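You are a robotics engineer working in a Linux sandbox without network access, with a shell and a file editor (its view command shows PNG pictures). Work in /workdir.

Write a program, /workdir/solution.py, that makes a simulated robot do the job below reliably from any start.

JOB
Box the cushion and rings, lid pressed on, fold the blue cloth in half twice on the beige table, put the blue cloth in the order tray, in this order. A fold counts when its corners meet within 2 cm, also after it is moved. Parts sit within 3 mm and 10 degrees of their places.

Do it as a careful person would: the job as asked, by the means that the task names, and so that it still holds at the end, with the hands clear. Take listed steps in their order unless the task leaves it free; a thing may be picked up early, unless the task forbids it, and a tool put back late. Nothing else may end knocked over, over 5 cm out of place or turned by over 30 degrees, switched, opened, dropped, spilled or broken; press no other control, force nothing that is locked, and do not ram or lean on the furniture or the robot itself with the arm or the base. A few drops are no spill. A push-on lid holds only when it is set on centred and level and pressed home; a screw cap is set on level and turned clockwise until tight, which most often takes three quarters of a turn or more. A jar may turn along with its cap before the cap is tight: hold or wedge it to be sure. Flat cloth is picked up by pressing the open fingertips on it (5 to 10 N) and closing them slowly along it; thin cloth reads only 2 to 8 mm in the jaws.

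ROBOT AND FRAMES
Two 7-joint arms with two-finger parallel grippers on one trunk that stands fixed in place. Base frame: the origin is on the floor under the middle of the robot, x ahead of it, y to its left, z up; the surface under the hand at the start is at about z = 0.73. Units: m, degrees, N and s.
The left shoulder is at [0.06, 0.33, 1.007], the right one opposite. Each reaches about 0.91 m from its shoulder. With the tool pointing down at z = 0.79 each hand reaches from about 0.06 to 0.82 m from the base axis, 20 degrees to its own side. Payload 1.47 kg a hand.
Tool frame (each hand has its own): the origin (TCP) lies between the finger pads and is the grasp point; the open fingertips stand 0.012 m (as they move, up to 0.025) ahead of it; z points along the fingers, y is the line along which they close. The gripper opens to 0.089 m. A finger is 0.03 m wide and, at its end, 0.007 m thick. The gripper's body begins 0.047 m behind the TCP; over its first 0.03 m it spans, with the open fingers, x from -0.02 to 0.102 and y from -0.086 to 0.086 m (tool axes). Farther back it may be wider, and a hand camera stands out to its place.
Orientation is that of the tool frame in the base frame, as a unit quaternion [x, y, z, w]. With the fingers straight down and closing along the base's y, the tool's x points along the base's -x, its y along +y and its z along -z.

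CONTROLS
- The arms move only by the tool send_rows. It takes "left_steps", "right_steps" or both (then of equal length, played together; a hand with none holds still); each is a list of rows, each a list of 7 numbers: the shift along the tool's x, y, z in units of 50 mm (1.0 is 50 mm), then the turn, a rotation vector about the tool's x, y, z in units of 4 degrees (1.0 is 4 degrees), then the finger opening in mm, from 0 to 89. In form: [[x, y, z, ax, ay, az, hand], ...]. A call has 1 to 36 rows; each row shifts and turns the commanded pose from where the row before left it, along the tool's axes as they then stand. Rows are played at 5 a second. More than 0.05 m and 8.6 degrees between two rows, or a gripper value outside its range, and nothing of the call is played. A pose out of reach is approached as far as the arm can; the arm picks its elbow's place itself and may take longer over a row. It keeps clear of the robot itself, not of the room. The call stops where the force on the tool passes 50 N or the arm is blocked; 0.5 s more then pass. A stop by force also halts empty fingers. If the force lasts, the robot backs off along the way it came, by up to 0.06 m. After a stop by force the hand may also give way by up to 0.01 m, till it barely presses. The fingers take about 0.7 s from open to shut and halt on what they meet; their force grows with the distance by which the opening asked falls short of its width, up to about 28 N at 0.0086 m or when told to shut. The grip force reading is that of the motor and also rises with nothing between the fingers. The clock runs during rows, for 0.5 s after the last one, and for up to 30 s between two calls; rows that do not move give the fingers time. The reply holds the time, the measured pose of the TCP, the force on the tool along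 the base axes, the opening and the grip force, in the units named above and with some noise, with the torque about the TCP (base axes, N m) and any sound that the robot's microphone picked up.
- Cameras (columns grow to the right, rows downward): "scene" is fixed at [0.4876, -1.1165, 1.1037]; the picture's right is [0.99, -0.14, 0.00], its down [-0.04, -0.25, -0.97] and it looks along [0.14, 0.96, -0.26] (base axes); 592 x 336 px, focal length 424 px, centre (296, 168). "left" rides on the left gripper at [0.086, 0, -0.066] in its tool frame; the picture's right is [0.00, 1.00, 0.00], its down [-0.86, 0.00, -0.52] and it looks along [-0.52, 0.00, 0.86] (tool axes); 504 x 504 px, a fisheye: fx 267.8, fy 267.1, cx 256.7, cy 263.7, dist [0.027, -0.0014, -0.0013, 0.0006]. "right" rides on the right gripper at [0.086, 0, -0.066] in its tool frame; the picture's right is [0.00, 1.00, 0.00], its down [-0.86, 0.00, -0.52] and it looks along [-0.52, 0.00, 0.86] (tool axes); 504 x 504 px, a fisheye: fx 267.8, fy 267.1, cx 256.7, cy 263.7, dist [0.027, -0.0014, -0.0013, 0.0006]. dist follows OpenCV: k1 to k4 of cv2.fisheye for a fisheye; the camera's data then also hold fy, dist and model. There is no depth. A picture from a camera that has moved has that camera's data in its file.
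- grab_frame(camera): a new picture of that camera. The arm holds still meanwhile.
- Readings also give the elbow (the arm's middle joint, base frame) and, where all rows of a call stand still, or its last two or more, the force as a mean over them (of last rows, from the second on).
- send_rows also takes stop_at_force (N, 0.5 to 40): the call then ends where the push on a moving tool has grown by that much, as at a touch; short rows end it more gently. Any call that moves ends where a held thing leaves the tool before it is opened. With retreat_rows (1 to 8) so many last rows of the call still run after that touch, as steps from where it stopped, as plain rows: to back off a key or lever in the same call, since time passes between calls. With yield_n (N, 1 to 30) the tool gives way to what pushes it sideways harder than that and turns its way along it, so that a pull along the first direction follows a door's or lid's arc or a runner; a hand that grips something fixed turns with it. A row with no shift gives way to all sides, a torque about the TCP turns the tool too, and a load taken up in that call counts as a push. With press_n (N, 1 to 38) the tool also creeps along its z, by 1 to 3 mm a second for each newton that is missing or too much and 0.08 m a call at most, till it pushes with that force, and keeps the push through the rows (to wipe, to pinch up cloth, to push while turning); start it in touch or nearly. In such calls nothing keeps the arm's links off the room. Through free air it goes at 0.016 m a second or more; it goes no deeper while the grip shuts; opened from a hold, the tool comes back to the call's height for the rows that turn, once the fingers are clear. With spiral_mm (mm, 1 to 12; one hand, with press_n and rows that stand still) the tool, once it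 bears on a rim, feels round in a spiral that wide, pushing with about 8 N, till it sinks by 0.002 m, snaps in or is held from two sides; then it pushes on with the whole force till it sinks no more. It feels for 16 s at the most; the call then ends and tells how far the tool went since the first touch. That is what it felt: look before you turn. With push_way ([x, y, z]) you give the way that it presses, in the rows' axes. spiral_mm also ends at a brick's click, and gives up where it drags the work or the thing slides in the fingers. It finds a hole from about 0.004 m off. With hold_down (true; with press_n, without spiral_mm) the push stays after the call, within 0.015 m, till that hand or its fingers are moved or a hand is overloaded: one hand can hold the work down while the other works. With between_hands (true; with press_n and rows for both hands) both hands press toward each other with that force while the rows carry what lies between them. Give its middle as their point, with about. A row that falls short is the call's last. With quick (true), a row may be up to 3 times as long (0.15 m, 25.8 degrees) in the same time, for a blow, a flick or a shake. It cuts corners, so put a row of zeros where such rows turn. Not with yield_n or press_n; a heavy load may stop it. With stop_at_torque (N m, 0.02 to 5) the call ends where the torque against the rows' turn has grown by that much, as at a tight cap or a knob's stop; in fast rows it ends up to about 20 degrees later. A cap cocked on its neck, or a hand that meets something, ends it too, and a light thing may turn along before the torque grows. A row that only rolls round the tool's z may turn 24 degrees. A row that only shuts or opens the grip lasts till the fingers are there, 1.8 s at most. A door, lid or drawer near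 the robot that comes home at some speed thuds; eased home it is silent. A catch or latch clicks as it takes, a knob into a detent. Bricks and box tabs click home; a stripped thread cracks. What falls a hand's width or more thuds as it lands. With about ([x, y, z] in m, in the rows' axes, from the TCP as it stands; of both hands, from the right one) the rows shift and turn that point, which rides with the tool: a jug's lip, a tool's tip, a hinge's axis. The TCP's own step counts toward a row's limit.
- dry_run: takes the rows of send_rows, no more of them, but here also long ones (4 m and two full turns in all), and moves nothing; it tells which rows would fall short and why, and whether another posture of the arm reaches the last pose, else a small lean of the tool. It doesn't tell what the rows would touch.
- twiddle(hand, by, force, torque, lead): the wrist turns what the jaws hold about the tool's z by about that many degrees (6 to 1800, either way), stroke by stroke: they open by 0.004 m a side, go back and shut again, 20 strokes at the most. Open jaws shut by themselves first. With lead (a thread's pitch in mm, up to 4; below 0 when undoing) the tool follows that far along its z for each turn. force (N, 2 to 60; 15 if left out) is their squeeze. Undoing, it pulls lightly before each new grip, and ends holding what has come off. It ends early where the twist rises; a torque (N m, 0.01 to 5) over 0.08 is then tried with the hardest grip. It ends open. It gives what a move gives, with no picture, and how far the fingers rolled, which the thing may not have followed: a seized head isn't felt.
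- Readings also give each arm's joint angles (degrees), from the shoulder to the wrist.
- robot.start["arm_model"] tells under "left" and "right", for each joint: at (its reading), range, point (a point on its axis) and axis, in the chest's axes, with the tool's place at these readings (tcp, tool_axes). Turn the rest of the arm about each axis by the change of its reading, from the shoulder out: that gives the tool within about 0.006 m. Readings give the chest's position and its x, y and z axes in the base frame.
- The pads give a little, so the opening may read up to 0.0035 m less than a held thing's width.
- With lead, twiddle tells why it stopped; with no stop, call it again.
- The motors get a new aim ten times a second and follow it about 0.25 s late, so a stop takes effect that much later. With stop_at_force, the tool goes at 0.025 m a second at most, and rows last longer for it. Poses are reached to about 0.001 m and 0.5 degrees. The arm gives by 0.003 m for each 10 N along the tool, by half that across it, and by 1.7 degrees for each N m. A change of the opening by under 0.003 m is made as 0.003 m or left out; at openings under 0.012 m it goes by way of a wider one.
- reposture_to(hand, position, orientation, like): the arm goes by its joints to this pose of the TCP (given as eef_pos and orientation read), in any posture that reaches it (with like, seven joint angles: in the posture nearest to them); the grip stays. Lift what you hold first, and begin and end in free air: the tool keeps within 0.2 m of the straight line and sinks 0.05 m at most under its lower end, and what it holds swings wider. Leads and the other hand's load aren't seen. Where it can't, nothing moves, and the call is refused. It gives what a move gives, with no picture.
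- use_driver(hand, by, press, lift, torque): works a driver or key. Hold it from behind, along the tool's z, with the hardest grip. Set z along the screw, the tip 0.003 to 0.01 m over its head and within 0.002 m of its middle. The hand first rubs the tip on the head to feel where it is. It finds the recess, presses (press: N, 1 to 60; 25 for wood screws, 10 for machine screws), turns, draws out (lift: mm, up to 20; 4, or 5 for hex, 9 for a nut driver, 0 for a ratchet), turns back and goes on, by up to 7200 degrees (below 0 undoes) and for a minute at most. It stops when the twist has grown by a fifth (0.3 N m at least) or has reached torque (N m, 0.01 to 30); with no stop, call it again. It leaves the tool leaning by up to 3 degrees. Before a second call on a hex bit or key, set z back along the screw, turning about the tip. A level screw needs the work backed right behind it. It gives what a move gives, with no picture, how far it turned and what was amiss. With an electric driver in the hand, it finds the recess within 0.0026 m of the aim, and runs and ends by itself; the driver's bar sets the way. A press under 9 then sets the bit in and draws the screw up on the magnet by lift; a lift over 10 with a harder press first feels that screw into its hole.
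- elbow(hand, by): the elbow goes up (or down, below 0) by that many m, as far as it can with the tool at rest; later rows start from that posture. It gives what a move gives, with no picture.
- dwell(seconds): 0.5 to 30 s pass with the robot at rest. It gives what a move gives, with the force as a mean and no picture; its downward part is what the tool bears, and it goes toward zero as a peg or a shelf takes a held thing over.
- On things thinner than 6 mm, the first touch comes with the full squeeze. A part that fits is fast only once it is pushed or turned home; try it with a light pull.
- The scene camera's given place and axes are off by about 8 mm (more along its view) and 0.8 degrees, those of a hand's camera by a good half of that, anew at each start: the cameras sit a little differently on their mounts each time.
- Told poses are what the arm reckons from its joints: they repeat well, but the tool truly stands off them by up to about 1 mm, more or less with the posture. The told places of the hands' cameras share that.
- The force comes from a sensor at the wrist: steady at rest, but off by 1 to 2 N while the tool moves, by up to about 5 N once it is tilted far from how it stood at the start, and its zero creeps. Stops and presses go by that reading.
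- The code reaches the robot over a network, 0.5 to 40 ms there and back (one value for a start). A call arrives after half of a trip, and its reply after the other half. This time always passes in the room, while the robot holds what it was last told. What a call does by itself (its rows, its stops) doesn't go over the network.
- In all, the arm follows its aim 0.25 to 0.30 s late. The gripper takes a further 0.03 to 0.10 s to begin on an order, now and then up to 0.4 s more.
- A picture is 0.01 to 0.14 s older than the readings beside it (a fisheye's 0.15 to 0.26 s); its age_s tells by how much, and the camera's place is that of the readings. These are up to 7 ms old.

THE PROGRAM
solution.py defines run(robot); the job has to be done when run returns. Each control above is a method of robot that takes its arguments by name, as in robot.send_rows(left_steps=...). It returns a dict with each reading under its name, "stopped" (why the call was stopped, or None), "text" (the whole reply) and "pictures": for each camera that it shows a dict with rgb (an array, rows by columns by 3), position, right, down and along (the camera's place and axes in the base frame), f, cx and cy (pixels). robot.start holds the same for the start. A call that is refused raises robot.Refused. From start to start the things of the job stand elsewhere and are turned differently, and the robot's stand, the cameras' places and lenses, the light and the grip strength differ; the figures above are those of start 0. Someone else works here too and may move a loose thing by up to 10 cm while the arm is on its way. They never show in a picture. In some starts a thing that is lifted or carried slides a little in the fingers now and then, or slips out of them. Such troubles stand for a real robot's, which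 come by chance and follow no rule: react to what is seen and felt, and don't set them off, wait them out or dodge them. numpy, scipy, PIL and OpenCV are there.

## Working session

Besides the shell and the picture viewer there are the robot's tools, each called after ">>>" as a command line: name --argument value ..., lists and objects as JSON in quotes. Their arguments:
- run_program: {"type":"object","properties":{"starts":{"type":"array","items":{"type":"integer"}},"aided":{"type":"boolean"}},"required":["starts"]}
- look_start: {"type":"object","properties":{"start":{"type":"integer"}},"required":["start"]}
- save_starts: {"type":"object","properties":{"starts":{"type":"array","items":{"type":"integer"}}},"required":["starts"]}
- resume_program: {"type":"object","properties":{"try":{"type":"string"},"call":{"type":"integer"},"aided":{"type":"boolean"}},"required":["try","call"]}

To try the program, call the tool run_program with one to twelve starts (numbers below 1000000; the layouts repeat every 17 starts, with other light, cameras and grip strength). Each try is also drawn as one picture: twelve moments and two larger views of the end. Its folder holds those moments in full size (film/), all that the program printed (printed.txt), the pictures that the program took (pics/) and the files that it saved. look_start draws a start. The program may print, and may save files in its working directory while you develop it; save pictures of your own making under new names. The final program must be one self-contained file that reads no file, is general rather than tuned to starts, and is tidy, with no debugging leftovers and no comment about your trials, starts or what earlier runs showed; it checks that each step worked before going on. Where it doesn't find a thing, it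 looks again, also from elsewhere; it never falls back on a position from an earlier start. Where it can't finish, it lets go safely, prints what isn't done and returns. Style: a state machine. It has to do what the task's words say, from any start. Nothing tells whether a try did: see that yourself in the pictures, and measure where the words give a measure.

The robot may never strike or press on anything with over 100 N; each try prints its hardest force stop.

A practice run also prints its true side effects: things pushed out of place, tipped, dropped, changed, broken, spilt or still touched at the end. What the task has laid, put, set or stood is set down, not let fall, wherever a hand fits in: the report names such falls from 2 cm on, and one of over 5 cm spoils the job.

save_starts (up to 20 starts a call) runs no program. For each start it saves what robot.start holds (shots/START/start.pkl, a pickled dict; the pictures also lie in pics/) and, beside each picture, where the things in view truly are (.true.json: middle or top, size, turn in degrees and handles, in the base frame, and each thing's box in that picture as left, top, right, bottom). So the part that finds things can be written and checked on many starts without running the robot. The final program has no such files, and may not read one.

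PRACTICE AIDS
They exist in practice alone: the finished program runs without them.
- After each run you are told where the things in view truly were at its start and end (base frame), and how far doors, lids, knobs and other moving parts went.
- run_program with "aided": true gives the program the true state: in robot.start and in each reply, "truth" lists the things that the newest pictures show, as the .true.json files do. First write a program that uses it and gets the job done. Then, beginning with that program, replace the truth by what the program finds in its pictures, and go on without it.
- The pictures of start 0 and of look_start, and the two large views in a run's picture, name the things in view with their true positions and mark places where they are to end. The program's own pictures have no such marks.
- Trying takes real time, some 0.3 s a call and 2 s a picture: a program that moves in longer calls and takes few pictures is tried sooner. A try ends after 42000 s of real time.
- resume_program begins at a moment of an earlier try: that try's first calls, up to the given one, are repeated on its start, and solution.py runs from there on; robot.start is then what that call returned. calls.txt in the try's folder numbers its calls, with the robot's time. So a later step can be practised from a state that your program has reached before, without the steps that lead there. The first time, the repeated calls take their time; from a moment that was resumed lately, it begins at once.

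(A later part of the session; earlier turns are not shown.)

```bash
cd /workdir; ls; ls dev; wc -l dev/*.py
```

```text
__pycache__
an1.py
an2.py
build.sh
cl.py
close.py
dev
ed.py
mont.py
pics
rec.py
runs
shots
show.sh
solution.py
start0
sum.py
sumlog.sh
tops.py
tops2.py
v
var.sh
a1.py
a2.py
a3.py
a4.py
a5.py
a6.py
base0.py
boxing.py
c1.py
c2.py
c3.py
camera.py
cell.py
clothvis.py
ctx.py
dbg.py
e1.py
e2.py
e3.py
e4.py
e5.py
e6.py
e7.py
e7lib.py
e8.py
folding.py
folding_067.py
folding_old.py
folding_v3.py
full.py
job.py
mkctx.py
motion.py
old_folding_029.txt
outline.py
p1.py
p2.py
p3.py
p4.py
p5.py
p6.py
p7.py
parts.py
q1.py
q10.py
q11.py
q12.py
q13.py
q14.py
q15.py
q16.py
q17.py
q18.py
q19.py
q2.py
q3.py
q4.py
q5.py
q6.py
q7.py
q8.py
q9.py
qlib.py
r1.py
spy.py
spyc.py
t_all.py
t_bias.py
t_board.py
t_c13.py
t_c2.py
t_cal.py
t_cal2.py
t_col.py
t_fit.py
t_hull.py
t_j.py
t_lay.py
t_out.py
t_pin.py
t_quad.py
t_r13.py
t_spot.py
t_tray.py
var.py
    65 dev/a1.py
    18 dev/a2.py
    14 dev/a3.py
    16 dev/a4.py
    15 dev/a5.py
    15 dev/a6.py
   114 dev/base0.py
   438 dev/boxing.py
    21 dev/c1.py
     4 dev/c2.py
    29 dev/c3.py
   146 dev/camera.py
    40 dev/cell.py
   101 dev/clothvis.py
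    11 dev/ctx.py
    37 dev/dbg.py
    24 dev/e1.py
    20 dev/e2.py
    30 dev/e3.py
    23 dev/e4.py
    21 dev/e5.py
    43 dev/e6.py
   106 dev/e7.py
   100 dev/e7lib.py
    16 dev/e8.py
   549 dev/folding.py
   531 dev/folding_067.py
   409 dev/folding_old.py
   522 dev/folding_v3.py
    34 dev/full.py
    62 dev/job.py
    21 dev/mkctx.py
   235 dev/motion.py
   154 dev/outline.py
    34 dev/p1.py
     8 dev/p2.py
    27 dev/p3.py
    15 dev/p4.py
    24 dev/p5.py
    28 dev/p6.py
    31 dev/p7.py
   294 dev/parts.py
    37 dev/q1.py
    13 dev/q10.py
    17 dev/q11.py
    11 dev/q12.py
    29 dev/q13.py
    13 dev/q14.py
    23 dev/q15.py
    27 dev/q16.py
    17 dev/q17.py
    18 dev/q18.py
    11 dev/q19.py
    54 dev/q2.py
    54 dev/q3.py
    41 dev/q4.py
    38 dev/q5.py
    17 dev/q6.py
    21 dev/q7.py
    14 dev/q8.py
    23 dev/q9.py
    18 dev/qlib.py
    14 dev/r1.py
    38 dev/spy.py
   110 dev/spyc.py
    15 dev/t_all.py
    12 dev/t_bias.py
    10 dev/t_board.py
     7 dev/t_c13.py
    12 dev/t_c2.py
    16 dev/t_cal.py
    16 dev/t_cal2.py
    23 dev/t_col.py
    41 dev/t_fit.py
    13 dev/t_hull.py
     8 dev/t_j.py
    24 dev/t_lay.py
    20 dev/t_out.py
    13 dev/t_pin.py
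    10 dev/t_quad.py
    11 dev/t_r13.py
    13 dev/t_spot.py
     7 dev/t_tray.py
     1 dev/var.py
  5375 total
```

```bash
cd /workdir; cat dev/folding.py
```

```text
# --------------------------------------------------------------------------
# Spreading, folding and delivering the cloth
# --------------------------------------------------------------------------

def leaning(hand, tips, yaw, way, most, farthest):
    """The pose with the shut fingertips at a point, leaning one way only as far as the reach needs."""
    for degrees in range(0, most + 1, 2):
        pose = tilted(tips, yaw, way, degrees)
        if in_reach(hand, pose, farthest):
            return pose
    return None


def slanted(pose, way, degrees):
    """A pose turned about its shut fingertips, so that the fingers slant more towards a heading."""
    turned = Pose(pose.p, pose.yaw, pose.lean + np.radians(degrees) * np.cross(-UP, at(direction(way), 0)))
    return turned.shifted(tip_reach(0) * (pose.R - turned.R)[:, 2])


def tilted(tips, yaw, way, degrees):
    """The pose with the shut fingertips at a point and the fingers slanting towards a heading."""
    return slanted(Pose(tips + tip_reach(0) * UP, yaw), way, degrees)


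def reaching(hand, tips, yaw):
    outward = heading(np.asarray(tips)[:2] - SHOULDER[hand])
    pose = leaning(hand, tips, yaw, outward, 70, 0.615)
    if pose is None:
        raise Trouble(f"the {hand} hand cannot reach its place")
    return pose


def pinching(hand, tips, yaw):
    """Like reaching, but with both fingertips at one height wherever that can be done."""
    outward = heading(np.asarray(tips)[:2] - SHOULDER[hand])
    return leaning(hand, tips, yaw, nearest_angle(yaw, outward, 180), 20, 0.63) or reaching(hand, tips, yaw)


def cant(opening, thickness):
    """The slant at which one fingertip stands on cloth of this thickness and the other on the table."""
    return np.degrees(np.arcsin(thickness / (max(opening, 13) / 1000 + 0.007)))


def curve(*points):
    """A dozen points along the Bezier curve with these four control points."""
    u = np.linspace(0, 1, 13)[1:, None]
    return np.hstack([(1 - u) ** 3, 3 * u * (1 - u) ** 2, 3 * u ** 2 * (1 - u), u ** 3]) @ np.array(points)


class Grip:
    """A place where a hand pinches up a pleat, and the heading of that pleat into the cloth."""

    def __init__(self, xy, inward):
        self.xy, self.inward = np.asarray(xy, float), float(inward)

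    @classmethod
    def near(cls, point, inward, inset):
        return cls(point + inset * inward, heading(inward))


class Folding:
    """Both hands' work on the cloth."""

    CLEAR_Z = TABLE_Z + 0.11
    ASIDE = Pose((0.42, 0.37, 1.03), 180)
    SIDE = {"left": 1, "right": -1}
    LAYER = 0.0027
    INSET = 0.04

    def __init__(self, cell):
        self.cell, self.rig = cell, cell.rig
        self.held = {}
        self.opening = 40
        self.lane = None
        self.outline = None
        self.avoid = None
        self.openings = 0
        self.folds = 0
        self.calibrated = self.smoothed = self.pleats_far = False

    # ---- looking ----

    def tips(self, hand):
        pose = self.rig.pose(hand)
        return pose.p + tip_reach(0) * pose.R[:, 2]

    def go(self, paths, **options):
        for hand in paths:
            self.rig.lift_elbow(hand)
        if not self.rig.follow(paths, **options):
            raise Trouble(self.rig.reading["stopped"] or "a hand cannot reach its place")

    def withdraw(self, goals, **options):
        """Takes empty hands up and over to these poses."""
        for hand in goals:
            self.cell.rise(hand)
        for _ in range(2):
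            for hand in goals:
                self.rig.lift_elbow(hand)
            arrived = self.rig.follow({hand: [goal] for hand, goal in goals.items()}, **options)
            for hand in goals:
                if self.rig.pose(hand).p[2] > 0.95:
                    self.rig.unwind(hand)
            if arrived:
                return
        raise Trouble("a hand cannot reach its place")

    def find_tray(self):
        """Finds the tray with the left hand's camera; gives the view that shows it."""
        places = [self.cell.tray.middle] if self.cell.tray else []
        for x, y in places + [(0.45, 0.36), (0.53, 0.40), (0.38, 0.28), (0.55, 0.22)]:
            self.withdraw({"left": reaching("left", (x - 0.02, y - 0.02, 1.01), 180), "right": Cell.PARK["right"]},
                          jaw=60, rest=2)
            view = self.cell.look("left")
            tray = spot_tray(view, Grid(view.p, 0.36, 0.0015))
            if tray:
                self.cell.tray = tray
                return view
        raise Trouble("the tray was not found")

    def observe(self):
        """The cloth's outline, from over the lane, or from over the tray if it lies there."""
        over = self.lane + (0.16, 0)
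        for shift in ((0, 0), (0.12, 0), (0, -0.18), (-0.05, 0.1)):
            goals = {"right": reaching("right", at(over + (-0.02, -0.08) + shift, 1.0), 180)}
            self.withdraw(goals if self.held else {**goals, "left": self.ASIDE}, rest=2)
            outline = Outline(self.cell.look(), over)
            if not self.held and (not outline.found or self.cell.tray.distance(outline.centre) < 0):
                outline = Outline(self.find_tray(), self.cell.tray.middle)
            if outline.found:
                return outline
        raise Trouble("the cloth was not found")

    def sight(self, corners, z):
        """Takes each hand's camera over a corner, given as a guess and its outward heading, and finds it."""
        poses = {hand: reaching(hand, at(xy - 0.055 * direction(outward), TABLE_Z + 0.07),
                                nearest_angle(outward + 180, mid_yaw(hand, xy)))
                 for hand, (xy, outward) in corners.items()}
        self.withdraw(poses, jaw=20, rest=2)
        views = {hand: self.cell.look(hand) for hand in corners}
        found = {hand: close_corner(views[hand], *corners[hand], z) for hand in corners}
        if any(xy is None for xy in found.values()):
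            raise Trouble("a corner of the cloth does not show clearly")
        return found

    def calibrate(self, corner, outward):
        """Finds the left camera's mounting error by looking at a flat corner from all round."""
        views, sightings, z = [], [], TABLE_Z + 0.003
        for yaw, height in ((90, 0.07), (150, 0.13), (210, 0.07), (270, 0.07), (270, 0.13)):
            self.go({"left": [reaching("left", at(corner + 0.05 * direction(yaw), TABLE_Z + height), yaw)]}, jaw=20, rest=2)
            view = self.cell.look("left")
            found = close_corner(view, corner, outward, z)
            if found is not None:
                views.append(view)
                sightings.append(found)
        if len(views) < 4:
            raise Trouble("the left camera could not be calibrated")
        self.cell.mounts["left"], self.calibrated = mount_from_point(views, sightings, z), True

    # ---- handling ----

    def wrist_yaw(self, hand, grip, turn):
        """Of the two yaws that fit a grip, the one that leaves the wrist more room for a turn."""
        middle = mid_yaw(hand, grip.xy)
        yaws = [nearest_angle(grip.inward + side, middle) for side in (0, 180)]
        return min(yaws, key=lambda yaw: max(abs(yaw - middle), abs(yaw + turn - middle)))

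    def stroke(self, jaws, ways, force, thickness=0.0):
        """Takes the jaws through these openings with the fingertips pressed down.

        Where a hand has a way, one finger goes that way and the other stays, on cloth of this thickness.
        """
        rows = {}
        for hand, way in ways.items():
            start, first, poses = self.rig.pose(hand), self.rig.jaw[hand], []
            for jaw in jaws:
                pose = start.shifted((tip_reach(first / 1000) - tip_reach(jaw / 1000)) * start.R[:, 2])
                if way is not None:
                    pose = slanted(pose, way, cant(jaw, thickness) - cant(first, thickness))
                    pose = pose.shifted(abs(jaw - first) / 2000 * at(direction(way), 0))
                poses.append(pose)
            rows[hand] = [[*row[:6], jaw] for row, jaw in zip(self.rig.rows(hand, poses), jaws)]
        self.rig.send(rows, press_n=force)

    def touch(self, poses, force):
        """Lowers the fingertips to these poses, or till they touch, and presses."""
        for hand, pose in poses.items():
            sink = tip_reach(0) - tip_reach(self.rig.jaw[hand] / 1000)
            self.rig.move(hand, pose.shifted(-sink * UP), step=0.012, stop_at_force=0.6 * force)
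        self.rig.press(poses, force, 3)

    def pinch(self, places, yaws, opening, force=10, sweep=None, thickness=0.0):
        """Presses the open fingertips evenly down and draws them together, or sweeps one towards the other."""
        rig, self.opening = self.rig, opening
        down = {hand: slanted(pinching(hand, at(xy, TABLE_Z + 0.001), yaws[hand]), sweep or 0, cant(opening, thickness))
                for hand, xy in places.items()}
        self.go({hand: [reaching(hand, at(xy, self.CLEAR_Z), yaws[hand]), down[hand].shifted(0.04 * UP)]
                 for hand, xy in places.items()}, jaw=opening)
        self.touch(down, force)
        rig.press(places, force, 4, yield_n=1)
        self.stroke([*np.linspace(opening, 13, round((opening - 13) / 4) + 1)[1:], 0, 0],
                    dict.fromkeys(places, sweep), force, thickness)
        self.held.update(dict.fromkeys(places, 0.0))
        self.go({hand: [rig.pose(hand).shifted(0.015 * UP)] for hand in places}, step=0.008, rest=1)
        self.check_holds()

    def take_edge(self, points, way, flap, layers):
        """Pins the cloth a flap's width inside these points of an edge, and pushes the flap up against the pin."""
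        opening, yaws = flap + 0.01, self.square_yaws(dict.fromkeys(points, way), points)
        self.pinch({hand: xy + (flap - opening / 2) * direction(way) for hand, xy in points.items()},
                   yaws, 1000 * opening, sweep=way, thickness=layers * self.LAYER)
        return yaws

    def take_pleats(self, grips, turns):
        yaws = {hand: self.wrist_yaw(hand, grip, turns[hand]) for hand, grip in grips.items()}
        self.pinch({hand: grip.xy for hand, grip in grips.items()}, yaws, 40)
        self.held.update({hand: yaws[hand] - grip.inward for hand, grip in grips.items()})

    def check_holds(self):
        if not all(self.rig.width(hand) > 0.0015 for hand in self.held):
            raise Trouble("the cloth is not between the fingers")

    def let_go(self, hands):
        """Lowers the pleats to the table and strokes them open."""
        rig = self.rig
        for hand in hands:
            rig.move(hand, rig.pose(hand).shifted((TABLE_Z - 0.004 - self.tips(hand)[2]) * UP),
                     step=0.005, stop_at_force=2.5)
            rig.move(hand, rig.pose(hand).shifted(0.002 * UP))
        rig.set_jaws(hands, 13)
        self.stroke(np.linspace(13, min(self.opening + 12, 70), 8)[1:], dict.fromkeys(hands), 5)
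        for hand in hands:
            del self.held[hand]
        self.lift_off(hands)

    def yaws_for(self, inwards):
        """The yaws at which the held pleats point these ways, as far as the wrists turn."""
        yaws = {}
        for hand, inward in inwards.items():
            now, middle = self.rig.pose(hand).yaw, mid_yaw(hand, self.lane + (0.2, 0))
            yaws[hand] = np.clip(nearest_angle(inward + self.held[hand], now), middle - 150, middle + 150)
        return yaws

    def stance(self, middle, z, span, across, yaws):
        """Both hands' poses at the ends of a level line, or the one hand's at its middle."""
        return {hand: reaching(hand, at(middle + self.SIDE[hand] * span / 2 * direction(across), z), yaw)
                for hand, yaw in yaws.items()}

    def play(self, stances, **options):
        self.go({hand: [stance[hand] for stance in stances] for hand in stances[0]}, **options)

    def hang(self, middle, length, yaws):
        """Lifts the cloth clear of the table and takes it to a place; gives the hands' span."""
        tips = [self.tips(hand)[:2] for hand in sorted(yaws)]
        start, line = np.mean(tips, axis=0), tips[0] - tips[-1]
        span, across = np.linalg.norm(line), nearest_angle(heading(line), 90)
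        now = {hand: self.rig.pose(hand).yaw for hand in yaws}
        self.play([self.stance(start + share * (middle - start),
                               TABLE_Z + np.interp(share, [0, 0.5], [0.4 * length, length + 0.045]),
                               span, across + share * (90 - across),
                               {hand: now[hand] + share * (yaws[hand] - now[hand]) for hand in yaws})
                   for share in np.linspace(0, 1, 7)], step=0.035, rest=3)
        self.check_holds()
        return span

    def stretch(self, middle, span, yaws):
        """Draws the hands apart till the cloth between them is taut; gives their span."""
        z = self.tips("left")[2]

        def tension():
            return (self.rig.force("right") - self.rig.force("left"))[1] / 2

        for _ in range(12):
            before, span = tension(), span + 0.01
            self.play([self.stance(middle, z, span, 90, yaws)], rest=3)
            self.check_holds()
            if tension() > before + 0.4:
                break
        return span - 0.005

    def lay(self, end, way, length, inwards):
        """Hangs the cloth up over the lane and trails it down, the hands moving one way to an end."""
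        yaws, ahead, run = self.yaws_for(inwards), direction(way), length + 0.09
        self.smoothed = False
        over = np.maximum(end - run * ahead, (self.lane[0] + 0.1, -1))
        span = self.hang(over, length, yaws)
        if len(yaws) == 2:
            span = self.stretch(over, span, yaws)
        track = ((run, length + 0.045), (run, length + 0.015), (run - 0.07, length - 0.025), (0.025, 0.018), (0, 0.014))
        self.play([self.stance(end - to_go * ahead, TABLE_Z + height, span, 90, yaws) for to_go, height in track],
                  step=0.028)
        self.check_holds()

    def faces_out(self, grips):
        """Whether the cloth, held by these corners, has to be trailed away from the robot."""
        left = grips["left"].xy if "left" in grips else self.tips("left")[:2]
        return bool(direction(grips["right"].inward - 90) @ (left - grips["right"].xy) > 0)

    def spread(self, grips):
        """Hangs the cloth by two neighbouring corners and trails it out flat."""
        outward = self.faces_out(grips)
        inwards = {"left": -135, "right": 135} if outward else {"left": -45, "right": 45}
        self.take_pleats(grips, {hand: nearest_angle(inwards[hand] - grip.inward, 0) for hand, grip in grips.items()})
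        self.lay(self.lane + (0.31 if outward else 0.02, 0), 0 if outward else 180, 0.275, inwards)
        self.let_go(["left", "right"])
        self.pleats_far = outward

    def free_hands(self):
        """Lays down whatever the hands still hold."""
        if self.held:
            self.let_go(list(self.held))

    # ---- states ----

    def find_lane(self):
        """Finds the near end of the free lane between the tray and the board."""
        cell = self.cell
        self.find_tray()
        left, right = cell.tray.corners[:, 1].min(), cell.board.corners[:, 1].max()
        self.lane = np.array([max(cell.table.corner[0] + 0.08, 0.33), min((left + right) / 2, left - 0.18)])
        return "size up"

    def size_up(self):
        """Checks what the last step made of the cloth, and chooses the next."""
        self.outline = self.observe()
        quad = Quad(self.outline)
        if self.folds == 2 and quad.measures(0.157, 0.157, 0.02):
            return "deliver"
        if self.folds == 1 and quad.measures(0.155, 0.31, 0.025):
            return "second fold"
        if self.folds:
            self.folds, self.avoid = 0, quad.corners[3]
        if quad.measures(0.305, 0.305, 0.02, 0.012) and not self.pleats_far:
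            return "first fold"
        if self.outline.cover > 0.85 and quad.measures(0.305, 0.305, 0.04, 0.06):
            return "turn over" if self.smoothed or self.pleats_far else "smooth"
        return "turn out" if self.outline.cover > 0.62 and self.outline.hems() else "draw out"

    def draw_out(self):
        """Hangs the cloth by a corner and trails it out along its diagonal."""
        outline, tips = self.outline, self.outline.rim[::3]
        if self.avoid is None:
            order = np.argsort(np.linalg.norm(tips - SHOULDER["left"], axis=1))
        else:
            order = np.argsort(-np.linalg.norm(tips - self.avoid, axis=1))
        grips = (Grip.near(tip, outline.inward(tip), 0.027) for tip in tips[order])
        grip = next((grip for grip in grips if abs(self.cell.tray.distance(grip.xy)) > 0.035), None)
        if grip is None:
            raise Trouble("the tray's rim is in the fingers' way")
        self.avoid, self.openings = None, 0
        self.withdraw({"right": Cell.PARK["right"]})
        self.take_pleats({"left": grip}, {"left": nearest_angle(-40, grip.inward) - grip.inward})
        self.lay(self.lane + (0.01, 0.13), 140, 0.385, {"left": -40})
        return "open"

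    def open_out(self):
        """With one corner in the left hand, takes a neighbouring corner, or brings one to light."""
        if not self.held:
            return "size up"
        outline, held = self.observe(), self.tips("left")[:2]
        self.check_holds()
        neighbours = [corner for corner in outline.corners
                      if corner.clean and 0.245 < np.linalg.norm(corner.p - held) < 0.31
                      and max(leg.way @ unit(held - corner.p) for leg in corner.legs) > 0.95]
        if neighbours:
            corner = max(neighbours, key=lambda corner: min(leg.length for leg in corner.legs))
            self.spread({"right": Grip.near(corner.p, corner.inward, 0.028)})
            return "size up"
        self.openings += 1
        if self.openings > 2:
            self.avoid = held
            self.let_go(["left"])
            return "size up"
        tail = outline.farthest(held)
        ring = outline.rim[np.abs(np.linalg.norm(outline.rim - tail, axis=1) - 0.095) < 0.002]
        point = ring[np.argmax(np.linalg.norm(ring - held, axis=1))]
        grip = Grip.near(point, outline.inward(point, 0.03), 0.02)
        turn = nearest_angle(90 - heading(held - grip.xy), 0)
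        self.take_pleats({"right": grip}, {"right": turn})
        self.lay(self.lane + (0.02, -0.03), 180, 0.24, {"left": -75, "right": grip.inward + turn})
        self.let_go(["right"])
        return "open"

    def free_right_hand(self):
        """After a miss of the right hand alone, the left one keeps its corner."""
        if self.rig.width("left") > 0.0015 and self.tips("left")[2] < TABLE_Z + 0.03 and self.openings <= 3:
            self.openings += 0.5
            if "right" in self.held:
                self.let_go(["right"])
        else:
            self.free_hands()

    def turn_out(self):
        """Spreads the cloth anew by the two corners of a side that lies straight."""
        def awkward(grips):
            """Grows with the hands' lean, with a cloth laid away from the robot, and with crossed arms."""
            leans = [np.linalg.norm(pinching(hand, at(grip.xy, TABLE_Z), grip.inward).lean) for hand, grip in grips.items()]
            return sum(leans) + 0.15 * self.faces_out(grips) + 5 * max(0, grips["right"].xy[1] - grips["left"].xy[1])

        choices = [{hand: Grip.near(corner.p, corner.inward, 0.028) for hand, corner in zip(hands, hem)}
                   for hem in self.outline.hems() for hands in (("right", "left"), ("left", "right"))]
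        self.spread(min(choices, key=awkward))
        return "size up"

    def square_yaws(self, ways, places):
        """Yaws at which the jaws close along these headings, with the cameras clear of each other."""
        return {hand: nearest_angle(way + 90, 180 + 45 * self.SIDE[hand] if len(ways) == 2
                                    else mid_yaw(hand, places[hand]), 180) for hand, way in ways.items()}

    def lift_off(self, hands):
        """Raises the fingers from the cloth, moving the jaws to shed a hem that clings to a tip."""
        rig = self.rig
        self.go({hand: [rig.pose(hand).shifted(0.025 * UP)] for hand in hands}, step=0.013)
        rig.send({hand: [[0, 0, 0, 0, 0, 0, jaw] for jaw in (max(13, abs(rig.jaw[hand] - 40)),) * 3] for hand in hands})
        self.go({hand: [rig.pose(hand).shifted(0.025 * UP)] for hand in hands})

    def iron(self, ends, ways, length=0.076, slant=5):
        """Pins the cloth with one finger while the other skims its top layer out to an edge."""
        rig, yaws = self.rig, self.square_yaws(ways, ends)
        down = {hand: tilted(at(end - (length + 0.002) * direction(ways[hand]), TABLE_Z + 0.001),
                             yaws[hand], ways[hand], slant) for hand, end in ends.items()}
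        self.go({hand: [rig.pose(hand).at_height(pose.p[2] + 0.05), pose.shifted(0.05 * UP)]
                 for hand, pose in down.items()}, jaw=13, step=0.03)
        self.touch(down, 4)
        self.stroke(np.linspace(13, 13 + 1000 * length, 11)[1:], ways, 4)
        self.lift_off(ends)

    def drop(self):
        """Opens the jaws and rises, for pleats that are held just over the table."""
        rig, hands = self.rig, list(self.held)
        rig.set_jaws(hands, 13)
        rig.set_jaws(hands, 36, 3)
        self.held.clear()
        self.go({hand: [rig.pose(hand).shifted(0.045 * UP)] for hand in hands}, step=0.02)

    def lies_at(self, view, points, z):
        """Whether a view shows cloth at most of these places."""
        return view.sample(cloth_pixels(view), view.project(np.insert(points, 2, z, axis=1)[None])).mean() > 0.5

    def fold(self, starts, ends, layers):
        """Takes an edge beside these corners, carries it over on to the opposite corners and strokes it flat."""
        way, z = heading(sum(ends[hand] - starts[hand] for hand in starts)), TABLE_Z + layers * self.LAYER
        ahead, inward = direction(way), {hand: direction(way + 90 * self.SIDE[hand]) for hand in starts}
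        flap, spare, slant = self.FOLDS[layers]
        edge = {hand: xy + self.INSET * inward[hand] for hand, xy in starts.items()}
        yaws = self.take_edge(edge, way, flap, layers)
        taken = {hand: self.tips(hand)[:2] for hand in starts}

        def stance(hand, share, height):
            goal = ends[hand] + self.INSET * inward[hand] - (flap + spare) * ahead
            tips = at(taken[hand] + share * (goal - taken[hand]), TABLE_Z + height)
            return slanted(reaching(hand, tips, yaws[hand]), way + 180, share * slant)

        def carry(*track):
            self.play([{hand: stance(hand, *point) for hand in starts} for point in track], step=0.018, rest=2)
            self.check_holds()

        def lay_down(edge, way):
            self.drop()
            for aside in (0.02, -0.02):
                self.iron({hand: xy + aside * inward[hand] for hand, xy in edge.items()}, dict.fromkeys(edge, way))

        carry((0.12, 0.05), (0.3, 0.09))
        if layers > 1 and self.lies_at(self.cell.look("left"), edge["left"] + 0.015 * ahead
                                       + np.outer(np.linspace(-0.025, 0.03, 9), inward["left"]), z):
            carry((0.1, 0.04), (0, 0.018))
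            lay_down(edge, way + 180)
            raise Trouble("the lower layer stayed behind")
        carry((0.5, 0.112), (0.72, 0.093))
        if layers == 1:
            for hand in starts:
                seen = close_corner(self.cell.look(hand), ends[hand], way - 45 * self.SIDE[hand], z)
                ends[hand] = ends[hand] if seen is None else seen
        carry((0.9, 0.052), (1, 0.025), (1, z - TABLE_Z + 0.012))
        lay_down({hand: xy + self.INSET * inward[hand] for hand, xy in ends.items()}, way)

    FOLDS = {1: (0.032, -0.002, 12), 2: (0.038, 0.006, 20)}
    TRACK = ((-0.185, 0.055), (-0.12, 0.088), (-0.06, 0.092), (0.01, 0.09), (0.055, 0.05), (0.085, 0.012))

    def smooth(self):
        """Strokes all four corners out."""
        quad, self.smoothed = Quad(self.outline), True
        for pair in ({"left": quad.corner(2), "right": quad.corner(1)}, {"left": quad.corner(3), "right": quad.corner(0)}):
            self.withdraw({hand: reaching(hand, at(xy - 0.04 * direction(outward), self.CLEAR_Z), 180 + 45 * self.SIDE[hand])
                           for hand, (xy, outward) in pair.items()}, jaw=13)
            self.iron({hand: xy for hand, (xy, _) in pair.items()}, {hand: outward for hand, (_, outward) in pair.items()}, slant=3)
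        return "size up"

    def turn_over(self):
        """Turns the cloth over by its far edge, so that what is tucked under comes to lie on top."""
        quad = Quad(self.outline)
        way = heading(quad.middles[3] - quad.middles[1])
        self.take_edge({hand: quad.corners[k] + self.INSET * direction(way + 90 * self.SIDE[hand])
                        for hand, k in (("left", 2), ("right", 1))}, way, 0.032, 1)
        self.lay(self.lane + (0.045, 0), 180, 0.265, {"left": 270, "right": 90})
        self.pleats_far = False
        ends = {hand: self.tips(hand)[:2] + (-0.036, 0.015 * self.SIDE[hand]) for hand in self.held}
        self.drop()
        self.iron(ends, dict.fromkeys(ends, 180))
        return "size up"

    def first_fold(self):
        """Folds the far half of the cloth on to the near half."""
        quad, z = Quad(self.outline), TABLE_Z + 0.003
        if not self.calibrated:
            self.calibrate(*quad.corner(2))
        starts = self.sight({"left": quad.corner(2), "right": quad.corner(1)}, z)
        self.fold(starts, {"left": quad.corners[3], "right": quad.corners[0]}, 1)
        self.folds = 1
        return "size up"

    def second_fold(self):
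        """Folds the left half of the strip a little beyond the right half: it creeps back when it is moved."""
        quad, z = Quad(self.outline), TABLE_Z + 0.006
        corners = self.sight({"left": quad.corner(3), "right": quad.corner(0)}, z)
        self.withdraw({"right": Cell.PARK["right"]})
        beyond = corners["right"] + 0.004 * direction(quad.corner(0)[1] - 45)
        self.fold({"left": corners["left"]}, {"left": beyond}, 2)
        self.folds = 2
        return "size up"

    def deliver(self):
        """Pinches the corner where the creases meet, and draws the cloth low over a corner of the tray."""
        corner, outward = Quad(self.outline).corner(2)
        self.find_tray()
        tray = self.cell.tray
        ahead = direction(nearest_angle(tray.yaw + 45, 110, 90))
        place, gate = corner - 0.027 * direction(outward), tray.middle - 0.22 * ahead
        self.pinch({"left": place}, {"left": outward}, 89, 4)
        track = [at(xy, TABLE_Z + 0.015)
                 for xy in curve(place, place + 0.07 * direction(outward), gate - 0.07 * ahead, gate)]
        track += [at(tray.middle + along * ahead, TABLE_Z + height) for along, height in self.TRACK]
        path, tail = [], place - 0.1 * direction(outward)
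        for tips in track:
            tail = tips[:2] + 0.1 * unit(tail - tips[:2])
            path.append(reaching("left", tips, heading(tips[:2] - tail)))
        self.go({"left": path}, step=0.018, rest=1)
        self.check_holds()
        self.drop()
        return "inspect"

    def inspect(self):
        self.outline = Outline(self.find_tray(), self.cell.tray.middle)
        if not self.outline.found or self.cell.tray.distance(self.outline.rim).max() > -0.002 \
                or not Quad(self.outline).measures(0.153, 0.153, 0.025, 0.02):
            raise Trouble("the cloth does not lie folded in the tray")
        return "done"
```

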